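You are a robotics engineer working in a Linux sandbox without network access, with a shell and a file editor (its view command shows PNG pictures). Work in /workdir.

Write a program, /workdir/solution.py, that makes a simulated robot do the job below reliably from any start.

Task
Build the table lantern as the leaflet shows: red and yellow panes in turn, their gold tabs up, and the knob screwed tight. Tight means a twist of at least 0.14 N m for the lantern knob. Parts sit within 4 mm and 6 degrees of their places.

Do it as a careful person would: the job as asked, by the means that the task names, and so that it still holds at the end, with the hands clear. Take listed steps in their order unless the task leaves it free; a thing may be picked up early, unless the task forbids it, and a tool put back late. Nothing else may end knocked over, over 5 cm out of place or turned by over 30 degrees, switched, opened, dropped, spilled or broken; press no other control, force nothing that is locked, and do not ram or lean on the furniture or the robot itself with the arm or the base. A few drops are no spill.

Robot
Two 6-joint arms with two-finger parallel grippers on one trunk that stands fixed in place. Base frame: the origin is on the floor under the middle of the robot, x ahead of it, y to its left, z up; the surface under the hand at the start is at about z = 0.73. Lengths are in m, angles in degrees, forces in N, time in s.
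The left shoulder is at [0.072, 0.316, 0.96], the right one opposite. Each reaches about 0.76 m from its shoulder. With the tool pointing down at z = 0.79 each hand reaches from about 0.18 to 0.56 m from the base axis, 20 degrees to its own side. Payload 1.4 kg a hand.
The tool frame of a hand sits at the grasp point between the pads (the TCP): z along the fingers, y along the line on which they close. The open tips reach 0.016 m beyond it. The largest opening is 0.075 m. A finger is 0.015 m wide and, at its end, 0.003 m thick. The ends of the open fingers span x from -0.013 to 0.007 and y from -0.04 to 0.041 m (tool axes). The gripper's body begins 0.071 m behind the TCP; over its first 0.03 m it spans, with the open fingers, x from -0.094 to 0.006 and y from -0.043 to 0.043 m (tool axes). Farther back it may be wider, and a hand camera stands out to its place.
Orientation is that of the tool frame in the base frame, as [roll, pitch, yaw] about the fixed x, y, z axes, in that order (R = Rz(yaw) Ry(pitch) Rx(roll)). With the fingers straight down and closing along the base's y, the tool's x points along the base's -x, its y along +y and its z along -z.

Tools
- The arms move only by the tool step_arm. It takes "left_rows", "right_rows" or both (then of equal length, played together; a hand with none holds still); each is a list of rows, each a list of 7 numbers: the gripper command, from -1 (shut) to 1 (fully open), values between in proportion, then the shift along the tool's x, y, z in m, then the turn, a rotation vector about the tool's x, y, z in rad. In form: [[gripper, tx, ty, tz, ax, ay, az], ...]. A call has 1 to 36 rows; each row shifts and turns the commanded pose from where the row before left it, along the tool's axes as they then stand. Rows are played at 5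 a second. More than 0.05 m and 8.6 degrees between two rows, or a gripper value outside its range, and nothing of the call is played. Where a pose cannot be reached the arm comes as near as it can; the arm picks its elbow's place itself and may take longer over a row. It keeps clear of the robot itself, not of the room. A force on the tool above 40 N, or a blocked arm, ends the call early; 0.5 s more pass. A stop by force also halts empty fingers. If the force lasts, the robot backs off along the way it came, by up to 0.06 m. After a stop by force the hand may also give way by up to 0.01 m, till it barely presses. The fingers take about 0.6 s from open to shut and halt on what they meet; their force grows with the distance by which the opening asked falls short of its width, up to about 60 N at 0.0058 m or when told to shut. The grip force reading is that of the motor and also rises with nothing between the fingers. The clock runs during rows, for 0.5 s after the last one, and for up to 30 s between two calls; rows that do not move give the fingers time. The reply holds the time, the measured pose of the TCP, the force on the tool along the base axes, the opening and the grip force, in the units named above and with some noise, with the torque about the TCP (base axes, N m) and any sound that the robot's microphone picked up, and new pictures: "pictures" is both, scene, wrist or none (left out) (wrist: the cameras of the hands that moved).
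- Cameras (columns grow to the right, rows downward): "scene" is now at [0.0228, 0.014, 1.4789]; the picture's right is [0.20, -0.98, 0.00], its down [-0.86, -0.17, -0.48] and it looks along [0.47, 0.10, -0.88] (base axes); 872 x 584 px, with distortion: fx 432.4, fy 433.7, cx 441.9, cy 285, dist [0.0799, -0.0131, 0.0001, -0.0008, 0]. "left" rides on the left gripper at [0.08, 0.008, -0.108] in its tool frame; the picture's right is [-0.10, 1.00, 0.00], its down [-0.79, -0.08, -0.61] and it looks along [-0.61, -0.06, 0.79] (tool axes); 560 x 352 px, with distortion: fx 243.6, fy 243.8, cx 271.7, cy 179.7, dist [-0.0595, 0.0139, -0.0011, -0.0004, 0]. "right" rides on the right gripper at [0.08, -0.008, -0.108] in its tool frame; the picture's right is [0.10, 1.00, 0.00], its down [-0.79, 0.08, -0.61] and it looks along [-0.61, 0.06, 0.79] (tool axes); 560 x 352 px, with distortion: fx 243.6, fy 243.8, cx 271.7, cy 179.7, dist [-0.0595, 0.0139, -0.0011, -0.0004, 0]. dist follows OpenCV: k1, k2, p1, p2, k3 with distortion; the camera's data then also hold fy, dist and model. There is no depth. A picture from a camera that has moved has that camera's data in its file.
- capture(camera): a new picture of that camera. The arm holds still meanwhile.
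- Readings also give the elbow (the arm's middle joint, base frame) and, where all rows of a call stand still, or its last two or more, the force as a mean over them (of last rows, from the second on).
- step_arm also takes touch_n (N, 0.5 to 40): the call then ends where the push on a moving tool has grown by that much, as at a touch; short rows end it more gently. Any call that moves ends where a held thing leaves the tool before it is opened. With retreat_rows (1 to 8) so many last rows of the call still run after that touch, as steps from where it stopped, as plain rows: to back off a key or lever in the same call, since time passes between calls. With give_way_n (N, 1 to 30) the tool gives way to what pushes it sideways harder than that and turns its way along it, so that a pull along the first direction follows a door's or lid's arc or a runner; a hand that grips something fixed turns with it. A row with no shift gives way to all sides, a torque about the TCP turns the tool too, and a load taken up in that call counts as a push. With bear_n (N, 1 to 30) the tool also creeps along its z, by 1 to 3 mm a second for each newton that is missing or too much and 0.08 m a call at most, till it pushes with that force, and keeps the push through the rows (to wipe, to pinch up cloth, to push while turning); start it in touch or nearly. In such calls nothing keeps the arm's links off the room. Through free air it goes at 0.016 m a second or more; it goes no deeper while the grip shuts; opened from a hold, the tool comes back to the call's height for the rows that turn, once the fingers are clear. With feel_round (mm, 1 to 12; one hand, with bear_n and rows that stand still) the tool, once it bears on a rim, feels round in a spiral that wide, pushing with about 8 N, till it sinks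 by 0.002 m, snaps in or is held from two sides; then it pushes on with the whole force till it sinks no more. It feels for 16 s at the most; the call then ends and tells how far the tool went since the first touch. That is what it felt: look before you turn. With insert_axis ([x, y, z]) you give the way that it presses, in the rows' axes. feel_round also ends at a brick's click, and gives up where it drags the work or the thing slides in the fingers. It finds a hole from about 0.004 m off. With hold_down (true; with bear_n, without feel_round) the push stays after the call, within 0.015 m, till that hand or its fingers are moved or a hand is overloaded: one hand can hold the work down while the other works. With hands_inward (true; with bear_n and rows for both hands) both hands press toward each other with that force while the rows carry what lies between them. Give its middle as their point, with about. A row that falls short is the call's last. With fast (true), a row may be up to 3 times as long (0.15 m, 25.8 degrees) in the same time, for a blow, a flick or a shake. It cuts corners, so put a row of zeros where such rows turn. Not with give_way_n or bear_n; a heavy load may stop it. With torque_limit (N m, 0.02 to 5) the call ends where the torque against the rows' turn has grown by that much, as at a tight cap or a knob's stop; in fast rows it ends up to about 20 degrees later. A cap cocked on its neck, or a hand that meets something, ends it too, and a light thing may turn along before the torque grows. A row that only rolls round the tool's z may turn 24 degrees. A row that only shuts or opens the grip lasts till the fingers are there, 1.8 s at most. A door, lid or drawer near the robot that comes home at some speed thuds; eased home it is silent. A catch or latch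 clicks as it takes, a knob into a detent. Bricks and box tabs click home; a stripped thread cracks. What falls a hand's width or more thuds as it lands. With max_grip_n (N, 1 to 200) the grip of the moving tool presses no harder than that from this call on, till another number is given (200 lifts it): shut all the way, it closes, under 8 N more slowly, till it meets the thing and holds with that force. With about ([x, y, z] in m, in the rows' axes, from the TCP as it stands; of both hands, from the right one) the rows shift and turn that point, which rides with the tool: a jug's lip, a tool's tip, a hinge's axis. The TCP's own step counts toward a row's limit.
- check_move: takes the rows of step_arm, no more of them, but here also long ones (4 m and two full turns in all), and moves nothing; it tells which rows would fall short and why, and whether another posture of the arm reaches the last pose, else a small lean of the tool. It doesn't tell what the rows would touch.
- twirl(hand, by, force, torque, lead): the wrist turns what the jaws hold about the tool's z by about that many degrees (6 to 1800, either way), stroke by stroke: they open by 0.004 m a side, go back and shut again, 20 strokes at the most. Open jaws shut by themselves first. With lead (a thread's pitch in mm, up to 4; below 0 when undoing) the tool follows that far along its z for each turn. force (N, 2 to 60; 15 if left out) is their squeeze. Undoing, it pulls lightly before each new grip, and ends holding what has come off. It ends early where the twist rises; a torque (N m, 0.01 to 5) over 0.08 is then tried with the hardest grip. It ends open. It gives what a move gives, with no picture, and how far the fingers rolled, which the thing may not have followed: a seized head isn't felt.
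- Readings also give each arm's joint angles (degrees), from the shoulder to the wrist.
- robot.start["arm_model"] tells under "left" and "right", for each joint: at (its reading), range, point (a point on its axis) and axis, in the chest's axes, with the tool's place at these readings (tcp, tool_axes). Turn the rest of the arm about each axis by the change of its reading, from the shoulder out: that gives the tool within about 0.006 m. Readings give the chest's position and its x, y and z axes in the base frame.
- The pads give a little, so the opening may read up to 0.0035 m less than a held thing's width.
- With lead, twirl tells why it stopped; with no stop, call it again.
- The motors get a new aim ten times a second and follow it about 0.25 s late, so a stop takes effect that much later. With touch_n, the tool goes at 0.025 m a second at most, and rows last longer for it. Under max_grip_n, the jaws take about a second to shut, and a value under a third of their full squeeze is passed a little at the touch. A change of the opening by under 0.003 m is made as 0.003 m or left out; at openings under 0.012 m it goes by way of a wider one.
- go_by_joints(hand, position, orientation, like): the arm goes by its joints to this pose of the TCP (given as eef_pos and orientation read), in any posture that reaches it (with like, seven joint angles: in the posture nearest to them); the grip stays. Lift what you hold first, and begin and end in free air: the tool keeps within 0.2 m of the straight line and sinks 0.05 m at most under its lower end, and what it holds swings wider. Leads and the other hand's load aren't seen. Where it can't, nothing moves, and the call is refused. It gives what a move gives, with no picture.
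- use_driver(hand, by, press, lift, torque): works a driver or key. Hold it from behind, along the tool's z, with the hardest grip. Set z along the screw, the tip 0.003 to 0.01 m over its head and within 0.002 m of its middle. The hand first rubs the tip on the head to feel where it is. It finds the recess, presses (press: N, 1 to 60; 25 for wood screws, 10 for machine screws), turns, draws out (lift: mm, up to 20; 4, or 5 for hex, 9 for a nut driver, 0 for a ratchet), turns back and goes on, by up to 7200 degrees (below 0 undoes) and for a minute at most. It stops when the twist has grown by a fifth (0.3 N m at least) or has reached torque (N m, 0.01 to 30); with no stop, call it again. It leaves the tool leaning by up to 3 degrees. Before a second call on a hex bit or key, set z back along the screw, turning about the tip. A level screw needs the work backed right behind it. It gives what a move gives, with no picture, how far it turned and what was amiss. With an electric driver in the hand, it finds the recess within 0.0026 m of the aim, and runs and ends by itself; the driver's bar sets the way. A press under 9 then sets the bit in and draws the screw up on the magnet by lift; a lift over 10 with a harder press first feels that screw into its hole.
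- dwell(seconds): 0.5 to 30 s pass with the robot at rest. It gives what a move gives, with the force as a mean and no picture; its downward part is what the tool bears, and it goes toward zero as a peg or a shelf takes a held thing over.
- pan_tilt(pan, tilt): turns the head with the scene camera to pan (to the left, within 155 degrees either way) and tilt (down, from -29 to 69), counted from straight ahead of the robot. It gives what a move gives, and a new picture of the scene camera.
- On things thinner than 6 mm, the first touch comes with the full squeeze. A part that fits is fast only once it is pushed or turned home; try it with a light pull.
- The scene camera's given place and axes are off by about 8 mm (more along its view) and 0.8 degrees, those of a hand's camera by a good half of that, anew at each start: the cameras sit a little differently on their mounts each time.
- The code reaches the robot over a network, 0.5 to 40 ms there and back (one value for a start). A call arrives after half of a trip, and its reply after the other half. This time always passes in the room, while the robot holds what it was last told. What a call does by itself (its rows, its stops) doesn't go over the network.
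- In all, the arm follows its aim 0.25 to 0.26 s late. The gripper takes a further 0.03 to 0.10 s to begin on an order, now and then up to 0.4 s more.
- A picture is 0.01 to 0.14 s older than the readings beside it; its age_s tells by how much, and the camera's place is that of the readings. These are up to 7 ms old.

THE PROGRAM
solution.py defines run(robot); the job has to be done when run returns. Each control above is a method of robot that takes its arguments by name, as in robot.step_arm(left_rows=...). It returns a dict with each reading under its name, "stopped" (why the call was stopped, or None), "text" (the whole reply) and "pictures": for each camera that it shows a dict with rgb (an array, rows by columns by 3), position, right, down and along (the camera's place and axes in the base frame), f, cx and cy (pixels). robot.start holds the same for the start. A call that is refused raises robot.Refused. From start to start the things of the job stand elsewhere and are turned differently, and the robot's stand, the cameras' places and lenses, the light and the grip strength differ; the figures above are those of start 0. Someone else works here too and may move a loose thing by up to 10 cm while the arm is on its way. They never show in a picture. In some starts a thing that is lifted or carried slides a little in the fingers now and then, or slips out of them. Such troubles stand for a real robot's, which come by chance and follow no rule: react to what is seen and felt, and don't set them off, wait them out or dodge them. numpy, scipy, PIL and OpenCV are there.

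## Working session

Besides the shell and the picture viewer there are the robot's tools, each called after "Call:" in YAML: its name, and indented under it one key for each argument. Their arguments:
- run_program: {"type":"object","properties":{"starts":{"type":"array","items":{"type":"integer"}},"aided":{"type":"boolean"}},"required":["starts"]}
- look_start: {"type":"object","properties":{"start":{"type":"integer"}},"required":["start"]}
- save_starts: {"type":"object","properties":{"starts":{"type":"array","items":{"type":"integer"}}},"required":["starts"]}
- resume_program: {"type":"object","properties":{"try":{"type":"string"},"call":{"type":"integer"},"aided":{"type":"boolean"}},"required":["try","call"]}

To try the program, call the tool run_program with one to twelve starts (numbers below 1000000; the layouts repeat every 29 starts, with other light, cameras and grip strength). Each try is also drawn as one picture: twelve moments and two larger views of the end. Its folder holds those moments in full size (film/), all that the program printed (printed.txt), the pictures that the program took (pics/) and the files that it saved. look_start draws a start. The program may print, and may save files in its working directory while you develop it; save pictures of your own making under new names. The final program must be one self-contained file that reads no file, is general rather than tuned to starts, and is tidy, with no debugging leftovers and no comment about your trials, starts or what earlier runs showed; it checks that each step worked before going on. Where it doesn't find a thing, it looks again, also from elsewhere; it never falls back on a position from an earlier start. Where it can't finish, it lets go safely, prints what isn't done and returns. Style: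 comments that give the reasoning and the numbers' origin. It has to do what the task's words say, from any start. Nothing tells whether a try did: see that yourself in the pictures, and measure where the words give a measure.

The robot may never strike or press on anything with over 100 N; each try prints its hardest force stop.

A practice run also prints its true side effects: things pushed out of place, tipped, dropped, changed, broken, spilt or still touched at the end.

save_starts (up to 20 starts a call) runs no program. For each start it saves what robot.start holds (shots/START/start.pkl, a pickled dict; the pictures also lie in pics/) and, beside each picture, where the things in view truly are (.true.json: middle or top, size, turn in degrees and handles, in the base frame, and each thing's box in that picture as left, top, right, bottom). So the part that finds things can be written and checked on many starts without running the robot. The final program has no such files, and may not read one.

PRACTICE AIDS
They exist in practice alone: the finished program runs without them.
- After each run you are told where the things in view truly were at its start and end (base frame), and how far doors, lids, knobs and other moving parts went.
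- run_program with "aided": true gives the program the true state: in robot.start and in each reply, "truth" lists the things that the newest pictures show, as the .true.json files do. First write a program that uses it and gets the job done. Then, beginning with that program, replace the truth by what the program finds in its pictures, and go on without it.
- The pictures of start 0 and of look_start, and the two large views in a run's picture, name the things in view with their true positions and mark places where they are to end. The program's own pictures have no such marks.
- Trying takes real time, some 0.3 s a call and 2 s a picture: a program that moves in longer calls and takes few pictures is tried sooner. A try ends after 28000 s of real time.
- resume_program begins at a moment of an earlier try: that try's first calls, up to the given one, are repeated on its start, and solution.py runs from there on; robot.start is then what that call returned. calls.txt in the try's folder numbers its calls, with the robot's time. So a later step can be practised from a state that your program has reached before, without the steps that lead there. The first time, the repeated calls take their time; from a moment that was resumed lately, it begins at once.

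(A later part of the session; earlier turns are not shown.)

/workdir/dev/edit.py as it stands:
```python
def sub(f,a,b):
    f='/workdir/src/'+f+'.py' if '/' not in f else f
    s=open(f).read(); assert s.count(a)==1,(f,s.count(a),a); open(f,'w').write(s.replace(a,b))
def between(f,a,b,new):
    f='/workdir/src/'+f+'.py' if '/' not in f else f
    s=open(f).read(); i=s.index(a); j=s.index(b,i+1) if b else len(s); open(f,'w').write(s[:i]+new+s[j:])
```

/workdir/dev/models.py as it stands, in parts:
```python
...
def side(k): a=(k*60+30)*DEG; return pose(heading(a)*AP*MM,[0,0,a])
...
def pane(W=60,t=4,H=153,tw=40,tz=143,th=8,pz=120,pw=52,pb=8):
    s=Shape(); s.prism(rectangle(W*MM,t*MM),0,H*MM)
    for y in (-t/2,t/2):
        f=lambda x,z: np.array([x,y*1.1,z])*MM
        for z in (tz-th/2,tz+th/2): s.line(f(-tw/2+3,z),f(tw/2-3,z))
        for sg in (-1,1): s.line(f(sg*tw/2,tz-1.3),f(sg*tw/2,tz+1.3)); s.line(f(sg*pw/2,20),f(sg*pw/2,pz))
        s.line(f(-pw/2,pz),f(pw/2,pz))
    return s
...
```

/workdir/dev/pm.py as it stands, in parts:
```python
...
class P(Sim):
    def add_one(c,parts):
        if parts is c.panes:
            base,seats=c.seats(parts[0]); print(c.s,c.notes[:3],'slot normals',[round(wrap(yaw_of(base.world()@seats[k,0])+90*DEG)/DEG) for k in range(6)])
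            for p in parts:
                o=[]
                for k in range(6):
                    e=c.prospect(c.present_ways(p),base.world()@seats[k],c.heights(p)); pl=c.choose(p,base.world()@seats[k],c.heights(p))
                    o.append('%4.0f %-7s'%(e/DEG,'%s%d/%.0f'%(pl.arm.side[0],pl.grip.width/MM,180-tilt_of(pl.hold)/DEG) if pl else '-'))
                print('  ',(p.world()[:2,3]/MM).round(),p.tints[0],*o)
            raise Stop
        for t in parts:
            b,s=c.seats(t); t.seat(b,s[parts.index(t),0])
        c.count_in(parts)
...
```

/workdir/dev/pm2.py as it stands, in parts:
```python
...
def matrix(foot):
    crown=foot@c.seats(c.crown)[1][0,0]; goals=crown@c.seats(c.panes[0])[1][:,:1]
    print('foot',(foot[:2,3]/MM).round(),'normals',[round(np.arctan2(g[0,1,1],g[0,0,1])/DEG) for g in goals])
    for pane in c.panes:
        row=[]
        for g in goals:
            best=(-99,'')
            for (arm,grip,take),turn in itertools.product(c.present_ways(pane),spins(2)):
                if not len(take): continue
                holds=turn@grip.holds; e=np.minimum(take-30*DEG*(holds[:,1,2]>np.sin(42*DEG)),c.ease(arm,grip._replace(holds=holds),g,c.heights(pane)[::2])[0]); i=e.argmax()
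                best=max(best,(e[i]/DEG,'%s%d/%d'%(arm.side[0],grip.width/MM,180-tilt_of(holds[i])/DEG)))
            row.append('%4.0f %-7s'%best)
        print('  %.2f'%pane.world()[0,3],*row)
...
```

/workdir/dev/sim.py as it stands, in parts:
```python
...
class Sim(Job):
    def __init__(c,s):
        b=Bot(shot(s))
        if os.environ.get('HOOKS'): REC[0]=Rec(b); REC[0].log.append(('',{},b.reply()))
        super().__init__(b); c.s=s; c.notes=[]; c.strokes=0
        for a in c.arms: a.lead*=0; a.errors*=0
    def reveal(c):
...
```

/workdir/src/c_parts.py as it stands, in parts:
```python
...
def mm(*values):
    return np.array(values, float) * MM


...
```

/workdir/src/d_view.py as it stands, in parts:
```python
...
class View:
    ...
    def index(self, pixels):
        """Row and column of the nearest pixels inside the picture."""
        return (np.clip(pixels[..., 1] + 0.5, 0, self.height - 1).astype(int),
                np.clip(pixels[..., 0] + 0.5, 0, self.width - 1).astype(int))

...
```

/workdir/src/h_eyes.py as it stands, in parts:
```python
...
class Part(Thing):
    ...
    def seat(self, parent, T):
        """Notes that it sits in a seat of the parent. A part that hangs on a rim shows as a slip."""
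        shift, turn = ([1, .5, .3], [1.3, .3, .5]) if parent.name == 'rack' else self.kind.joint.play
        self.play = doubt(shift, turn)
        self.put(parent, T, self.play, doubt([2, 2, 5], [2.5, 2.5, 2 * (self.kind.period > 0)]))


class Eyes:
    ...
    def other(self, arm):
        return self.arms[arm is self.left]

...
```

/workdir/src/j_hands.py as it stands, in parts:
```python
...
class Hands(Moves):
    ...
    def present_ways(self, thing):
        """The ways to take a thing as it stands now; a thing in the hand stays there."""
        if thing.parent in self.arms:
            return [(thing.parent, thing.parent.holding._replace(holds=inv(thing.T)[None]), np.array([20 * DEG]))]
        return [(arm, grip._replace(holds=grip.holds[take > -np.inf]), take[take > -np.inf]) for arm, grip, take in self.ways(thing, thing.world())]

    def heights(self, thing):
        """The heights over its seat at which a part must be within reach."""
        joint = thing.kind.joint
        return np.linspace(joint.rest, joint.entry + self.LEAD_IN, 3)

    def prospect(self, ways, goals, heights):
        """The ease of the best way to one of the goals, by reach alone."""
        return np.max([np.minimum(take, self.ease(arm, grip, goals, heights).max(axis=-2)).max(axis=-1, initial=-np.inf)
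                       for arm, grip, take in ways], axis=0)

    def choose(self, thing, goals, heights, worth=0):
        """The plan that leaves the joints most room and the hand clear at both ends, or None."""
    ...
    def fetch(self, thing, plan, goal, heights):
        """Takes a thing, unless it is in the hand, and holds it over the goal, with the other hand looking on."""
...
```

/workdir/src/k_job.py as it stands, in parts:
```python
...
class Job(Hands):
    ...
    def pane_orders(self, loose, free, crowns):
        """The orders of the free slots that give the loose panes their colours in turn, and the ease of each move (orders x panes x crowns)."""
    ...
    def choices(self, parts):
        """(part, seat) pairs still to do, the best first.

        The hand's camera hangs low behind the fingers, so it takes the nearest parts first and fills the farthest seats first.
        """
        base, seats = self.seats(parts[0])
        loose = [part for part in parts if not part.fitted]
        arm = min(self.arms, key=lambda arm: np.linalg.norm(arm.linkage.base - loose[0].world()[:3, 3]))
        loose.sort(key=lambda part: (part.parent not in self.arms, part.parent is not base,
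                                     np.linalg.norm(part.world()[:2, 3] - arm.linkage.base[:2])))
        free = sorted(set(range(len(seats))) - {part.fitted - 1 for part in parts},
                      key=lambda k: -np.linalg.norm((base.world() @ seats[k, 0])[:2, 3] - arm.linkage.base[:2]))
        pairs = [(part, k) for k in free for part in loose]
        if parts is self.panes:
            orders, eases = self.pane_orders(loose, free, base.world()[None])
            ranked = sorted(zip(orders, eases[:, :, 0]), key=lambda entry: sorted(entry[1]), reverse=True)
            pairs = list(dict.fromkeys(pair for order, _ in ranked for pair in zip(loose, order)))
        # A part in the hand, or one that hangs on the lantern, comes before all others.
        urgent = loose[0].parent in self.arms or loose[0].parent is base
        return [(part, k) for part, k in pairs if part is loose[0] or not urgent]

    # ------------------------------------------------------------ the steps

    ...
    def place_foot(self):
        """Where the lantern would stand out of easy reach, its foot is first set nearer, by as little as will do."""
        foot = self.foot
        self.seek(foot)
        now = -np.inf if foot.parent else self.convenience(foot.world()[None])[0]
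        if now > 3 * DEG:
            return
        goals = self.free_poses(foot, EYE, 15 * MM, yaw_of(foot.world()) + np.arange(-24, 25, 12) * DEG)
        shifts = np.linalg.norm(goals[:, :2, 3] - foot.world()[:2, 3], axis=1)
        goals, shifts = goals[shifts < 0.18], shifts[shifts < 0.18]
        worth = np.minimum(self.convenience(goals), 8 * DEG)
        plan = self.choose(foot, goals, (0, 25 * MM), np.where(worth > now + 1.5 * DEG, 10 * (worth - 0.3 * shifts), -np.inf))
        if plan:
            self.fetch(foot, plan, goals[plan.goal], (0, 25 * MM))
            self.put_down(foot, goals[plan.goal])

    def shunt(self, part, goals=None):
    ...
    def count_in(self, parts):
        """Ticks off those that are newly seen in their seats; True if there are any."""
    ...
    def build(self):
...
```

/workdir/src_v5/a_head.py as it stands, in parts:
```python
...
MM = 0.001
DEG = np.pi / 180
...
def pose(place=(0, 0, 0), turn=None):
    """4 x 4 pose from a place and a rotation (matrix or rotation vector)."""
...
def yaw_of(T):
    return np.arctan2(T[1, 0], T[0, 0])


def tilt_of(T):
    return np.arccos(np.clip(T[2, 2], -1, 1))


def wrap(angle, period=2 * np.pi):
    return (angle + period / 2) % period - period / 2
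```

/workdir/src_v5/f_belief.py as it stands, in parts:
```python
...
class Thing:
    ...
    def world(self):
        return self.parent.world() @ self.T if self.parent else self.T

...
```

```bash
cd /workdir; export OMP_NUM_THREADS=1 OPENBLAS_NUM_THREADS=1; python3 - <<'E'
s=open('/workdir/dev/sim.py').read()
s=s.replace("for a in c.arms: a.lead*=0; a.errors*=0","for a in c.arms: a.lead*=0; a.errors*=0; a.base.T=pose(mm(float(os.environ.get('SH',0)),0,float(os.environ.get('SZ',0))))@a.base.T")
open('/workdir/dev/sim.py','w').write(s)
E
(SH=-13 SZ=-3 python3 dev/sim.py 9 13 2 7 12 15 20 > /tmp/a.txt 2>&1 & (python3 dev/sim.py 9; SH=-13 SZ=-3 python3 dev/sim.py 1 8 10 14 18 19 ) > /tmp/b.txt 2>&1; wait); cat /tmp/a.txt /tmp/b.txt | grep -v "^Trouble" | sed -E 's/sim .* pics [0-9]+//; s/po[LR][0-9]+\/[0-9]+ //g' | cut -c1-230
```

```text
9  foot[406   7] conv -10.0 best -10.0 of 311 caL35/31 crR20/23 paL25/9 paL50/12 paL50/18 paL40/3 paL60/29 GAVE UP a step failed five times ['fit 1 x pane', 'fit 1 x roof', 'fit 1 x knob', 'screw the knob tight']
13  foot[465 -54] conv -10.0 best 3.5 of 579 [foot->[392  -6]] caR35/32 crR20/25 paL30/15 paL40/15 paL50/14 paL45/14 paL45/17 paL45/28 roR30/20 knR65/36 screwR 13
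2  foot[444  37] conv -10.0 best 9.2 of 367 [foot->[429  58]] caR40/27 crR20/17 paL30/17 paL50/14 paL40/14 paL45/16 paL55/17 paL55/32 roR35/15 knR65/15 screwL 14
7  foot[419  27] conv 6.5 caR25/23 crR20/20 paL30/16 paL40/11 paL45/12 paL30/16 paL45/14 paL25/16 roR40/22 knR50/26 screwL 12
12  foot[378 -12] conv 4.7 caR30/32 crR20/27 paL30/16 paL40/13 paL50/13 paL30/17 paL45/15 paL25/16 roR40/26 knR80/39 screwR 16
15  foot[352 121] conv 2.8 best 10.0 of 292 [foot->[357 118]] caR40/28 crL20/33 paL25/18 paL25/14 paL30/15 paL30/16 paL40/17 paL50/26 roR35/15 knR75/35 screwL 17
20  foot[361 -39] conv 1.5 best 15.3 of 535 [foot->[365 -25]] caR25/31 crR20/28 paL40/12 paL30/17 paL30/17 paL45/13 paL25/16 paL45/15 roR30/24 knR45/18 screwR 17
9  foot[406   7] conv -10.0 best 2.2 of 311 [foot->[397  18]] caL30/31 crR20/24 paL50/12 paL20/4 paL40/14 paL35/26 paL50/16 paL60/19 roR25/17 knR50/29 screwL 17
1  foot[413  37] conv 4.4 caR25/23 crR20/20 paL30/17 paL50/15 paL35/12 paL45/16 paL45/14 paL45/29 roR30/15 knR50/26 screwL 14
8  foot[470  95] conv -10.0 best 9.1 of 383 [foot->[434 101]] caL40/36 crR20/10 paL30/14 paL30/16 paL30/14 paL30/19 paL45/16 paL45/17 roR55/24 knR50/20 screwL 16
10  foot[412  86] conv 10.5 caL30/33 crR20/14 paL30/16 paL25/13 paL40/15 paL30/19 paL40/14 paL50/28 roR40/18 knR60/28 screwL 17
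14  foot[366 -61] conv -10.0 best 11.8 of 594 [foot->[335 -30]] caR25/33 crR20/30 paL35/15 paL30/17 paL45/17 paL45/15 paL25/15 paL40/17 roR40/30 knR45/21 screwR 17
18  foot[497  -6] conv -10.0 best 11.5 of 958 [foot->[407  21]] caR25/25 crR20/22 paL50/15 paL30/16 paL30/17 paL45/17 paL25/16 paL45/15 roR45/26 knR55/30 screwL 13
19  foot[405 -30] conv -10.0 best 11.5 of 349 [foot->[373  -8]] caR25/29 crR20/27 paL50/15 paL30/17 paL30/17 paL40/15 paL25/16 paL45/16 roR45/30 knR45/19 screwR 16
```

```bash
cd /workdir/dev; export OMP_NUM_THREADS=1 OPENBLAS_NUM_THREADS=1; python3 - <<'E'
from edit import *
sub('k_job',"""            pairs = list(dict.fromkeys(pair for order, _ in ranked for pair in zip(loose, order)))
""","""            pairs = list(dict.fromkeys(pair for order, _ in ranked for pair in zip(loose, order)))
            # As a last resort a seated pane moves on, once at most, to leave its slot to one that can reach no other.
            next_pane, k = pairs[0]
            pairs += [(pane, k) for pane in parts if pane.fitted and (pane.fitted - 1) % 2 == k % 2 and len(pane.tries) < 2
                      and self.pane_orders([next_pane], [pane.fitted - 1], base.world()[None])[1].min() > 0]
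""")
sub('k_job',"""                if plan:
                    self.fetch(part, plan, goals[plan.goal], self.heights(part))
""","""                if plan:
                    part.fitted = 0
                    self.fetch(part, plan, goals[plan.goal], self.heights(part))
""")
E
cd ..; (SH=-13 SZ=-3 V=1 python3 dev/sim.py 9 > /tmp/a.txt 2>&1 & SH=-7 python3 dev/sim.py 9 > /tmp/b.txt 2>&1; wait); grep -h "take pane\|^9\|Trouble" /tmp/a.txt /tmp/b.txt | sed -E 's/po[LR][0-9]+\/[0-9]+ //g' | cut -c1-230
```

```text
    317s cpu  16 take pane left w5 tilt 25 room 17 clear 27.8
    355s cpu  19 take pane left w60 tilt 50 room 30 clear 19.9
    401s cpu  22 take pane left w60 tilt 50 room 25 clear 35.1
    447s cpu  24 take pane left w60 tilt 40 room 10 clear 16.2
    488s cpu  26 take pane left w60 tilt 60 room 16 clear 17.9
Trouble: no hand can handle the pane where it is
Trouble: no hand can handle the pane where it is
Trouble: no hand can handle the pane where it is
Trouble: no hand can handle the pane where it is
Trouble: no hand can handle the pane where it is
9 sim 540 cpu 30 calls 259 pics 209 foot[406   7] conv -10.0 best -10.0 of 311 caL35/31 crR20/23 paL25/9 paL50/12 paL50/18 paL40/3 paL60/29 GAVE UP a step failed five times ['fit 1 x pane', 'fit 1 x roof', 'fit 1 x knob', 'screw t
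Trouble: no hand can handle the pane where it is
Trouble: no hand can handle the pane where it is
Trouble: no hand can handle the pane where it is
Trouble: no hand can handle the pane where it is
Trouble: no hand can handle the pane where it is
9 sim 544 cpu 31 calls 260 pics 209 foot[406   7] conv -10.0 best -10.0 of 311 caL35/32 crR20/24 paL25/11 paL50/13 paL45/15 paL40/5 paL60/28 GAVE UP a step failed five times ['fit 1 x pane', 'fit 1 x roof', 'fit 1 x knob', 'screw 
```

```bash
cd /workdir; export OMP_NUM_THREADS=1 OPENBLAS_NUM_THREADS=1; cat > dev/p9.py <<'E'
from sim import *
class Stop(Exception): pass
class P(Sim):
    def add_one(c,parts):
        if parts is c.panes:
            base,seats=c.seats(parts[0])
            if not any(p.fitted for p in parts) or sum(p.fitted>0 for p in parts)==5:
              print(c.s,c.notes[:3],'slot normals',[round(wrap(yaw_of(base.world()@seats[k,0])+90*DEG)/DEG) for k in range(6)])
              for p in parts:
                o=[]
                for k in range(6):
                    if p.fitted and any(q.fitted==k+1 for q in parts): o.append(' '*12); continue
                    e=c.prospect(c.present_ways(p),base.world()@seats[k],c.heights(p)); pl=c.choose(p,base.world()@seats[k],c.heights(p))
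                    o.append('%4.0f %-7s'%(e/DEG,'%s%d/%.0f'%(pl.arm.side[0],pl.grip.width/MM,180-tilt_of(pl.hold)/DEG) if pl else '-'))
                print('  ',(p.world()[:2,3]/MM).round(),p.tints[0],p.fitted-1,*o)
              if any(p.fitted for p in parts): raise Stop
            return super().add_one(parts)
        for t in parts:
            b,s=c.seats(t); t.seat(b,s[parts.index(t),0])
        c.count_in(parts)
for s in map(int,sys.argv[1:]):
    try: P(s).build()
    except Stop: pass
E
SH=-10 python3 dev/p9.py 9
```

```text
9 ['foot[406   7] conv -10.0', 'best -10.0 of 311'] slot normals [27, 87, 147, -153, -93, -33]
   [723. 323.] 1 -1    7 -          8 -          8 -       -inf -          8 -          8 -      
   [673. 320.] 0 -1    7 -          9 l60/40    10 l60/45  -inf -          9 l60/45    10 l60/45 
   [623. 318.] 0 -1    7 -          9 l60/40    13 l60/40  -inf -          9 l60/45    12 l60/40 
   [573. 316.] 1 -1    7 l60/50     9 l60/55    16 l60/30  -inf -          9 l60/50    12 l60/45 
   [523. 314.] 1 -1    7 l60/50     9 l60/55    17 l60/25  -inf -          9 l60/50    12 l60/45 
   [473. 312.] 0 -1    7 l5/35      9 l5/25     17 l60/25     9 l5/25      9 l60/50    12 l60/45 
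9 ['foot[406   7] conv -10.0', 'best -10.0 of 311', 'paL25/10'] slot normals [27, 87, 147, -153, -93, -33]
   [344.  48.] 1 2    9 -                                                                       
   [410.  81.] 0 1   10 -                                                                       
   [467. -33.] 0 5   10 -                                                                       
   [402. -66.] 1 4   10 -                                                                       
   [523. 314.] 1 -1    7 -          9 l60/55    17 l60/25  -inf -          9 l60/45    12 l60/45 
   [340. -26.] 0 3   10 -                                                                       
```

```bash
cd /workdir/dev; export OMP_NUM_THREADS=1 OPENBLAS_NUM_THREADS=1; python3 - <<'E'
from edit import *
between('k_job',"            pairs = list(dict.fromkeys(pair for order, _ in ranked","        # A part in the hand, or one that hangs","""            # A move that needs the hand to lean far outward is made first, while the slots opposite are empty.
            pairs = list(dict.fromkeys((loose[i], order[i]) for order, ease in ranked for i in np.argsort(ease > -10 * DEG, kind='stable')))
""")
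sub('k_job',"""                    part.fitted = 0
""","")
E
sed -n '/def choices/,/return \[(part, k)/p' ../src/k_job.py | tail -12
cd ..; (SH=-13 SZ=-3 V=1 python3 dev/sim.py 9 > /tmp/a.txt 2>&1 & (SH=-7 python3 dev/sim.py 9; SH=8 python3 dev/sim.py 9 )> /tmp/b.txt 2>&1; wait); grep -h "take pane\|^9\|Trouble" /tmp/a.txt /tmp/b.txt | sed -E 's/po[LR][0-9]+\/[0-9]+ //g' | cut -c1-230
```

```text
                                     np.linalg.norm(part.world()[:2, 3] - arm.linkage.base[:2])))
        free = sorted(set(range(len(seats))) - {part.fitted - 1 for part in parts},
                      key=lambda k: -np.linalg.norm((base.world() @ seats[k, 0])[:2, 3] - arm.linkage.base[:2]))
        pairs = [(part, k) for k in free for part in loose]
        if parts is self.panes:
            orders, eases = self.pane_orders(loose, free, base.world()[None])
            ranked = sorted(zip(orders, eases[:, :, 0]), key=lambda entry: sorted(entry[1]), reverse=True)
            # A move that needs the hand to lean far outward is made first, while the slots opposite are empty.
            pairs = list(dict.fromkeys((loose[i], order[i]) for order, ease in ranked for i in np.argsort(ease > -10 * DEG, kind='stable')))
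        # A part in the hand, or one that hangs on the lantern, comes before all others.
        urgent = loose[0].parent in self.arms or loose[0].parent is base
        return [(part, k) for part, k in pairs if part is loose[0] or not urgent]
    320s cpu  16 take pane left w60 tilt 50 room 35 clear 19.9
    370s cpu  19 take pane left w60 tilt 50 room 30 clear 35.1
    414s cpu  22 take pane left w5 tilt 25 room 17 clear 27.1
    461s cpu  26 take pane left w60 tilt 50 room 25 clear 36.1
    511s cpu  28 take pane left w60 tilt 55 room 21 clear 35.8
    554s cpu  29 take pane left w60 tilt 60 room 16 clear 26.6
9 sim 725 cpu 35 calls 333 pics 250 foot[406   7] conv -10.0 best -10.0 of 311 caL35/31 crR20/23 paL50/5 paL50/12 paL25/9 paL50/18 paL55/15 paL60/29 roR25/15 knR50/28 screwL 12
9 sim 728 cpu 36 calls 334 pics 250 foot[406   7] conv -10.0 best -10.0 of 311 caL35/32 crR20/24 paL50/8 paL50/13 paL25/11 paL45/15 paL55/16 paL60/28 roR25/16 knR50/29 screwL 14
9 sim 763 cpu 36 calls 349 pics 258 foot[406   7] conv 2.7 best 4.5 of 311 [foot->[397  18]] caL30/32 crR20/25 paL50/12 paL20/5 paL40/15 paL35/26 paL45/14 paL55/17 roR25/17 knR50/30 screwL 17
```

```bash
cd /workdir && ls && wc -l src/* && cat build.sh && export OMP_NUM_THREADS=1 OPENBLAS_NUM_THREADS=1 && time HOOKS=1 python3 dev/sim.py 6 2>&1 | tail -20
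```

```text
build.sh
dev
pics
runs
shots
solution.py
src
src_v1
src_v2
src_v3
src_v4
src_v5
start0
view
   111 src/a_head.py
   131 src/b_shape.py
   198 src/c_parts.py
   190 src/d_view.py
    72 src/e_a_kin.py
    90 src/e_parts_how.py
   176 src/f_belief.py
   114 src/g_arm.py
   269 src/h_eyes.py
   283 src/i_moves.py
   250 src/j_hands.py
   375 src/k_job.py
  2259 total
#!/bin/sh
# build.sh            -> final solution.py ; build.sh EXP -> with dev hooks and dev/EXP.py
cd /workdir
if [ -z "$1" ]; then cat src/*.py > solution.py; else cat src/*.py dev/hooks.py $(for e in "$@"; do echo dev/$e.py; done) > solution.py; fi
python3 -c "import ast;ast.parse(open('solution.py').read())" && wc -l solution.py
6 sim 781 cpu 74 calls 352 pics 258 foot[354 145] conv 13.0 [knob->[ 279 -114]] caR25/18 poL5/15 poL5/20 poL25/33 poL25/39 poL25/39 poL25/39 crL20/35 paL30/20 paL30/19 paL25/17 paL25/18 paL35/16 paL30/17 roR40/18 knR85/37 screwL 17
real	1m14.310s
user	1m14.026s
sys	0m0.272s
```

```bash
cd /workdir && cat src/k_job*
```

```text
# ---------------------------------------------------------------- the job

class Job(Hands):
    """The leaflet's steps: foot, candle, six posts, crown, six panes in turn, roof, knob."""

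    BOSS = 86.5 * MM        # on the roof: where the knob comes home
    TURNING = Grip(grasps(mm(0, 0, 11.5), [0], [35]), 28 * MM, 38 * MM, 20, 35)
    SWINGS = np.arange(63, -64, -7) * DEG       # a stroke, clockwise from above: the thread is right-handed

    def __init__(self, robot):
        super().__init__(robot)
        self.stages = [[self.candle], self.posts, [self.crown], self.panes, [self.roof], [self.knob]]
        self.idle_twists = [0.1]        # N m: the wrist's friction, as read while the knob runs free
        self.tight = False

    # ------------------------------------------------------------ seats

    def seats(self, part):
        """What a part sits on, and its seats there (seats x the turns in which it fits each)."""
        base, places, count = {
            'candle': (self.foot, [pose(FLOOR * Z)], 24),
            'post': (self.foot, raised(np.array(SOCKETS), FLOOR + 0.5 * MM), 24),
            'crown': (self.foot, [pose(CROWN * Z)], 6),
            'pane': (self.crown, raised(np.array(SLOTS), FLOOR - CROWN), 2),
            'roof': (self.crown, [pose(4 * MM * Z)], 6),
            'knob': (self.roof, [pose(92 * MM * Z)], 24)}[part.name]
        return base, np.array(places)[:, None] @ spins(count)

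    def seat_of(self, part):
        """Which seat a part is seen to sit in, well within the task's 4 mm and 6 degrees, or None."""
        base, seats = self.seats(part)
        for index, turns in enumerate(seats if part.parent is base and not part.lost else []):
            for seat in turns:
                step = step_between(seat, part.T)
                step[2] = max(step[2], 0)       # it cannot be lower than its seat
                if np.linalg.norm(step[:3]) < 3 * MM and np.linalg.norm(step[3:5 + bool(part.kind.period)]) < 4.5 * DEG:
                    return index
        return None

    def yellow_panes(self):
        """Green over red is about 0.25 on a red pane and 0.75 on a yellow one, and there are three of each."""
        for slant in (45, -45, 0, 60, -60, 20):
            votes = {pane: np.clip((np.array(pane.tints) - 0.52) / 0.1, -1, 1).sum() / (len(pane.tints) + 10) for pane in self.panes}
            ranked = sorted(votes, key=votes.get)
            if votes[ranked[3]] - votes[ranked[2]] > 0.5:
                return ranked[3:]
            # In the rack, only a slanting view gets past the neighbours.
            pane = min(ranked[2:4], key=lambda pane: len(pane.tints))
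            self.peer(pane.middle(), (55 - abs(slant) / 3) * DEG, yaw_of(pane.world()) + slant * DEG)
        raise Trouble('the panes do not show as three red and three yellow')

    def pane_orders(self, loose, free, crowns):
        """The orders of the free slots that give the loose panes their colours in turn, and the ease of each move (orders x panes x crowns)."""
        yellow, done = self.yellow_panes(), [(pane, pane.fitted - 1) for pane in self.panes if pane.fitted]
        orders = [order for order in itertools.permutations(free)
                  if len({(pane in yellow) ^ k % 2 for pane, k in [*zip(loose, order), *done]}) == 1]
        if not orders:
            raise Trouble('the colours of the panes are not in turn')
        goals, eases = crowns[:, None, None] @ self.seats(loose[0])[1][:, :1], []
        for pane in loose:
            ways = []
            for (arm, grip, take), turn in itertools.product(self.present_ways(pane), spins(2)):
                # Leaning outward by over 42 degrees, the hand would have its camera down among the panes opposite.
                holds = turn @ grip.holds
                ways.append((arm, grip._replace(holds=holds), take - 30 * DEG * (holds[:, 1, 2] > np.sin(42 * DEG))))
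            eases.append(self.prospect(ways, goals, self.heights(pane)[::2]))
        return orders, np.maximum(eases, -1)[np.arange(len(loose)), :, np.array(orders)]

    def choices(self, parts):
        """(part, seat) pairs still to do, the best first.

        The hand's camera hangs low behind the fingers, so it takes the nearest parts first and fills the farthest seats first.
        """
        base, seats = self.seats(parts[0])
        loose = [part for part in parts if not part.fitted]
        arm = min(self.arms, key=lambda arm: np.linalg.norm(arm.linkage.base - loose[0].world()[:3, 3]))
        loose.sort(key=lambda part: (part.parent not in self.arms, part.parent is not base,
                                     np.linalg.norm(part.world()[:2, 3] - arm.linkage.base[:2])))
        free = sorted(set(range(len(seats))) - {part.fitted - 1 for part in parts},
                      key=lambda k: -np.linalg.norm((base.world() @ seats[k, 0])[:2, 3] - arm.linkage.base[:2]))
        pairs = [(part, k) for k in free for part in loose]
        if parts is self.panes:
            orders, eases = self.pane_orders(loose, free, base.world()[None])
            ranked = sorted(zip(orders, eases[:, :, 0]), key=lambda entry: sorted(entry[1]), reverse=True)
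            # A move that needs the hand to lean far outward is made first, while the slots opposite are empty.
            pairs = list(dict.fromkeys((loose[i], order[i]) for order, ease in ranked for i in np.argsort(ease > -10 * DEG, kind='stable')))
        # A part in the hand, or one that hangs on the lantern, comes before all others.
        urgent = loose[0].parent in self.arms or loose[0].parent is base
        return [(part, k) for part, k in pairs if part is loose[0] or not urgent]

    # ------------------------------------------------------------ the steps

    def get_ready(self):
        """Finds everything with the head, then lets each hand's camera learn where its arm truly is."""
        self.survey(self.find_table(), self.head)
        self.seek(self.foot)
        for arm, thing in [(self.left, self.rack), (self.right, self.crown)]:
            for target in [self.foot, thing] if thing in self.known() else [self.foot]:
                if self.watch(arm, target.world()[:3, 3] + 0.05 * Z, 55 * DEG):
                    self.survey(self.picture(arm.camera), arm.camera)
            self.park(arm)
        for thing in self.things:
            if thing is not self.leaflet:
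                self.seek(thing)

    def convenience(self, feet):
        """For each pose of the foot, the ease of the hardest thing to be done on it."""
        places = {self.foot: feet}
        eases = []
        for parts in self.stages:
            base, seats = self.seats(parts[0])
            goals = places[base][:, None, None] @ seats
            places[parts[0]] = goals[:, 0, 0]
            if parts[0] is self.knob:
                eases.append(np.max([self.stroke(arm, goals[:, 0, 0, :3, 3])[1] for arm in self.arms], axis=0))
                continue
            if parts is self.panes:
                eases.append(self.pane_orders(parts, range(6), places[base])[1].min(axis=1).max(axis=0))
                continue
            ways = [(arm, grip, take.max(axis=0)) for arm, grip, take in self.ways(parts[0], np.array([part.world() for part in parts]))]
            if not parts[0].kind.period:        # round parts: one turn in the seat stands for all, with any heading of the hand
                goals = goals[:, :, :1]
                ways = [(arm, grip, take.max()) for arm, grip, take in ways]
            eases.append(self.prospect(ways, goals, self.heights(parts[0])[::2]).min(axis=1))
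        return np.maximum(eases, -10 * DEG).min(axis=0)

    def place_foot(self):
        """Where the lantern would stand out of easy reach, its foot is first set nearer, by as little as will do."""
        foot = self.foot
        self.seek(foot)
        now = -np.inf if foot.parent else self.convenience(foot.world()[None])[0]
        if now > 3 * DEG:
            return
        goals = self.free_poses(foot, EYE, 15 * MM, yaw_of(foot.world()) + np.arange(-24, 25, 12) * DEG)
        shifts = np.linalg.norm(goals[:, :2, 3] - foot.world()[:2, 3], axis=1)
        goals, shifts = goals[shifts < 0.18], shifts[shifts < 0.18]
        worth = np.minimum(self.convenience(goals), 8 * DEG)
        plan = self.choose(foot, goals, (0, 25 * MM), np.where(worth > now + 1.5 * DEG, 10 * (worth - 0.3 * shifts), -np.inf))
        if plan:
            self.fetch(foot, plan, goals[plan.goal], (0, 25 * MM))
            self.put_down(foot, goals[plan.goal])

    def shunt(self, part, goals=None):
        """Lays a part on the table, where given so that it can next be brought to one of the goals."""
        options = []
        for rest in part.kind.rests:
            upright = tilt_of(rest) < 1 * DEG
            turns = np.arange(0, part.kind.period or 1 if upright else 360, 20) * DEG
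            poses = self.free_poses(part, rest, 40 * MM, turns)
            # The way should be short, and end well away from the lantern.
            shift, aside = (np.linalg.norm(poses[:, :2, 3] - thing.world()[:2, 3], axis=1) for thing in (part, self.foot))
            worth = 3 * np.minimum(aside, 0.26) - 0.5 * shift
            if goals is not None and len(poses):
                worth += 2 * np.maximum(self.prospect(self.ways(part, poses), goals, self.heights(part)), -30 * DEG)
            options.append((poses, worth))
        poses, worth = map(np.concatenate, zip(*options))
        plan = self.choose(part, poses, (0, 25 * MM), worth)
        if not plan:
            raise Trouble('no hand can handle the %s where it is' % part.name)
        self.fetch(part, plan, poses[plan.goal], (0, 25 * MM))
        self.put_down(part, poses[plan.goal])

    def free_knob(self):
        """The knob comes last. Where the lantern will by then bar the way to it, it is laid elsewhere beforehand."""
        self.seek(self.knob)
        self.examine(self.knob)
        now = self.belief.save()
        for parts in self.stages[:-1]:
            base, seats = self.seats(parts[0])
            for part, turns in zip(parts, seats):
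                part.seat(base, turns[0])
        goals = self.roof.world() @ self.seats(self.knob)[1][0]
        barred = self.knob.parent or not self.choose(self.knob, self.knob.world()[None], (0, 25 * MM))
        self.belief.restore(now)
        if barred:
            self.shunt(self.knob, goals)

    def examine(self, part):
        """Which end of a lying part is which shows only from near."""
        if tilt_of(part.world()) > 45 * DEG and not part.parent:
            picture = self.peer(part.middle())
            if picture and not self.find(*picture, part):
                raise Trouble('the %s does not show from near' % part.name, part)

    def add_one(self, parts):
        """Fits one more of these parts."""
        if self.survey(self.picture(self.head), self.head):
            self.take_stock()
        base, seats = self.seats(parts[0])
        for thing in [base] + parts:
            self.seek(thing)
        if self.count_in(parts):
            return
        for _ in range(3):
            for part in parts:
                self.examine(part)
            choices = self.choices(parts)
            for part, k in choices:
                goals = base.world() @ seats[k]
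                plan = self.choose(part, goals, self.heights(part))
                if plan:
                    self.fetch(part, plan, goals[plan.goal], self.heights(part))
                    self.insert(part, base, seats[k, plan.goal])
                    if not self.count_in([part]):
                        raise Trouble('the %s does not sit right' % part.name)
                    return
            part, k = choices[0]
            self.shunt(part, base.world() @ seats[k])
        raise Trouble('the %s cannot be brought within reach of its seat' % part.name)

    def count_in(self, parts):
        """Ticks off those that are newly seen in their seats; True if there are any."""
        newly = [part for part in parts if not part.fitted and self.seat_of(part) is not None]
        for part in newly:
            part.fitted = 1 + self.seat_of(part)
            part.slip = doubt([2, 2, 0], [0, 0, 2])     # the lantern's top sways on its posts
        if self.roof in newly:
            # From here on only the stud matters, and the whole roof's outline would place it a millimetre off.
            self.roof.shape = roof_shape(whole=False)
            self.belief.loosen(self.roof.block, doubt([1, 1, 0.5], 0))
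        return bool(newly)

    # ------------------------------------------------------------ screwing the knob down

    def stroke(self, arm, centres):
        """For a knob at these places: the heading in the middle of a stroke, and the ease of that stroke."""
        out = np.arctan2(centres[:, 1] - arm.linkage.base[1], centres[:, 0] - arm.linkage.base[0])
        stops = [(0, swing) for swing in self.SWINGS[::3]] + [(KINDS['knob'].rise, 0)]
        knobs = np.array([[pose(centre + height * Z, (middle + swing) * Z) for height, swing in stops] for centre, middle in zip(centres, out)])
        return out, self.ease(arm, self.TURNING, knobs, [0]).min(axis=(1, 2))

    def screw(self):
        """Turns the knob stroke by stroke. The hand cannot point straight down this high, so it leans and swings round."""
        knob, hold = self.knob, self.TURNING.holds[0]
        arm = max(self.arms, key=lambda arm: self.stroke(arm, knob.world()[None, :3, 3])[1][0])
        middle, = self.stroke(arm, knob.world()[None, :3, 3])[0]
        at, lead = len(self.SWINGS) // 2, np.zeros(3)

        def tools(shift=0 * Z):
            return np.array([pose(knob.world()[:3, 3] + shift, (middle + swing) * Z) @ hold for swing in self.SWINGS])

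        self.park(self.other(arm))
        self.open_jaws(arm, 50 * MM)
        self.travel(arm, tools(knob.kind.rise * Z)[at])
        self.confirm([arm.camera, self.head], [self.roof, knob])
        self.line(arm, tools()[at], 5 * MM)
        for _ in range(40):
            # The swing back ends off by much the same each time.
            self.trace(arm, tools(lead)[at::-1])
            lead -= 0.6 * (arm.world() @ inv(hold) - knob.world())[:3, 3]
            self.belief.loosen(knob.block, doubt([.1, .1, .4], 0))
            self.confirm([arm.camera], [self.roof, knob])
            self.settle(arm, tools()[0], PAD[None, :3, 3], 1.5 * MM)
            # Until the thread has taken, the hand bears down a little.
            proud = knob.T[2, 3] - self.BOSS
            at = self.turn(arm, tools(-1 * MM * (proud > 4.3 * MM) * Z), proud < 1.2 * MM)
            self.relax(arm)
            self.open_jaws(arm, self.TURNING.opening)
            if self.tight:
                self.trace(arm, tools()[np.linspace(at, len(self.SWINGS) // 2, 10).round().astype(int)])
                self.line(arm, raised(arm.world(), knob.kind.rise), 5 * MM)
                return
        raise Trouble('the knob does not come tight')

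    def turn(self, arm, path, firm):
        """Grips the knob and leads the hand along the path until the knob is tight; returns how far it got.

        A light grip lets the knob centre itself, but at 0.0075 N m for each newton it would slip before
        the knob is tight. So near the end the grip is firm, and the twist is felt every few degrees.
        """
        self.shut_jaws(arm, 45 if firm else self.TURNING.squeeze)
        if abs(arm.gap + 1.2 * MM - self.TURNING.width) > 3 * MM:
            raise Trouble('the fingers did not close on the knob')
        at, strain = 0, 0.0
        while at < len(path) - 1 and not self.tight:
            stretch = path[at:at + (3 if firm else 10)]
            self.trace(arm, stretch)
            at += len(stretch) - 1
            before, strain = strain, arm.twist - np.median(self.idle_twists)
            self.tight = firm and (strain > 0.27 or min(before, strain) > 0.17)
            if not firm:
                self.idle_twists.append(arm.twist)
                if strain > 0.08:
                    firm = True
                    self.shut_jaws(arm, 45)
        return at

    # ------------------------------------------------------------ when something goes wrong

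    def seek(self, thing):
        """Looks for a lost thing with the hands' cameras all over the table, beginning where it was last."""
        places = self.grid(0.2, 0.1)
        for place in sorted(places[places[:, 0] < 0.75], key=lambda place: np.linalg.norm(place - thing.world()[:3, 3])):
            if thing in self.known():
                return
            self.peer(place)
        if thing not in self.known():
            raise Trouble('the %s is nowhere to be seen' % thing.name)

    def withdraw(self):
        """Brings both arms to rest from wherever a step has left them."""
        for arm in self.arms:
            self.sync(arm)
            if arm.grip == -1 and not self.held(arm):
                self.open_jaws(arm, min(arm.gap + 12 * MM, JAW_SPAN))
            self.back_off(arm)
        for arm in sorted(self.arms, key=lambda arm: abs(arm.world()[1, 3])):
            self.park(arm)

    def take_stock(self, suspect=None):
        """Clears the head's view and looks everything over; what is not where it was counts as lost until it is found."""
        self.withdraw()
        view = self.picture(self.head)
        missing = self.survey(view, self.head)
        if suspect and suspect.parent in self.arms:
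            self.belief.loosen(suspect.block, 4 * suspect.slip)
        elif suspect and not suspect.astray():
            # What carries it may have been shifted, and a rack looks much the same one bay off.
            place, root = suspect.middle(), suspect.root()
            if root is not suspect:
                self.find(view, self.head, root)
            if not suspect.fitted and np.linalg.norm(suspect.middle() - place) < 8 * MM:
                suspect.mirages = suspect.mirages + [place]
                missing.append(suspect)
        for thing in missing:
            thing.lose()
        self.survey(view, self.head)

    def attempt(self, step, *arguments):
        """Does a step, taking stock and trying again up to four times."""
        suspect = None
        for tries in range(5):
            try:
                if tries:
                    self.take_stock(suspect)
                return step(*arguments)
            except (Trouble, self.robot.Refused) as trouble:
                print('Trouble:', trouble)
                suspect = getattr(trouble, 'suspect', None)
        raise Trouble('a step failed five times')

    def build(self):
        for arm in self.arms:
            self.see_fingers(arm, View(self.robot.start['pictures'][arm.side]))
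        self.attempt(self.withdraw)
        self.attempt(self.get_ready)
        self.attempt(self.place_foot)
        self.attempt(self.free_knob)
        for parts in self.stages:
            while not all(part.fitted for part in parts):
                self.attempt(self.add_one, parts)
        self.attempt(self.screw)

    def finish(self):
        """Lays down whatever is still in a hand, and parks."""
        for arm in self.arms:
            if self.held(arm):
                self.shunt(self.held(arm))
        self.withdraw()

    def undone(self):
        names = [part.name for parts in self.stages for part in parts if not part.fitted]
        return ['fit %d x %s' % (names.count(name), name) for name in dict.fromkeys(names)] + ['screw the knob tight'] * (not self.tight)


def run(robot):
    job = Job(robot)
    for task in (job.build, lambda: job.attempt(job.finish)):
        try:
            task()
        except Trouble as trouble:
            print('Giving up:', trouble)
    print('Not done: ' + ', '.join(job.undone()) if job.undone() else 'The lantern is built and its knob is tight.')
```

```bash
cd /workdir && rm -rf src_v6 && cp -r src src_v6 && ./build.sh events full && cat dev/full.py dev/events.py | head -120
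```

```text
2410 solution.py
run=harness(run)

# ---- perception events, for offline replay (dev/rp.py)
EV=[]; EVD=[0]; JOB=[None]
def _ix(t): return JOB[0].things.index(t)
def recorded(cls,name,enc,nest=True):
    f=getattr(cls,name)
    def g(self,*a,**k):
        if isinstance(self,Job): JOB[0]=self
        if EVD[0]==0 and JOB[0] is not None: EV.append((name,REC[0].n,*enc(self,*a,**k)))
        EVD[0]+=nest
        try: return f(self,*a,**k)
        finally: EVD[0]-=nest
    setattr(cls,name,g)
def _vn(v): return getattr(v,'n',REC[0].n)
recorded(Job,'note',lambda s,arm,reply,path=():(arm.side,list(path)))
recorded(Job,'look',lambda s,cams,things:([c.name for c in cams],[_ix(t) for t in things]))
recorded(Job,'picture',lambda s,c:(c.name,))
recorded(Job,'survey',lambda s,v,c:(_vn(v),c.name))
recorded(Job,'find',lambda s,v,c,t:(_vn(v),c.name,_ix(t)))
recorded(Job,'locate',lambda s,views,t:([(c.name,_vn(v)) for c,v in views],_ix(t)))
recorded(Job,'find_table',lambda s:())
recorded(Job,'see_fingers',lambda s,arm,v:(arm.side,))
recorded(Job,'count_in',lambda s,parts:([_ix(t) for t in parts],))
recorded(Job,'sink',lambda s,t,base,seat:(_ix(t),_ix(base),seat),False)
recorded(Part,'seat',lambda s,parent,T:(_ix(s),_ix(parent),T))
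recorded(Part,'lay',lambda s,T,a,b:(_ix(s),T,a,b))
recorded(Part,'lose',lambda s:(_ix(s),))
recorded(Belief,'loosen',lambda s,block,cover:(block,cover))
def _gi(t,grip): return [g.width for g in list(t.kind.grips)+list(t.kind.side_grips) if True].index(grip.width) if tilt_of(t.world())<1 else len(t.kind.grips)
if hasattr(Job,'grasped'): recorded(Job,'grasped',lambda s,t,plan:(_ix(t),plan.arm.side,_gi(t,plan.grip),plan.hold))
else:
    def _take(job,t,plan,f=Job.take): job._plan=plan; f(job,t,plan)
    Job.take=_take
    recorded(Thing,'pass_to',lambda t,*a:(_ix(t),JOB[0]._plan.arm.side,_gi(t,JOB[0]._plan.grip),JOB[0]._plan.hold))
def dump(f=dump): f(); pickle.dump(EV,open('ev.pkl','wb')); EV.clear(); JOB[0]=None
```

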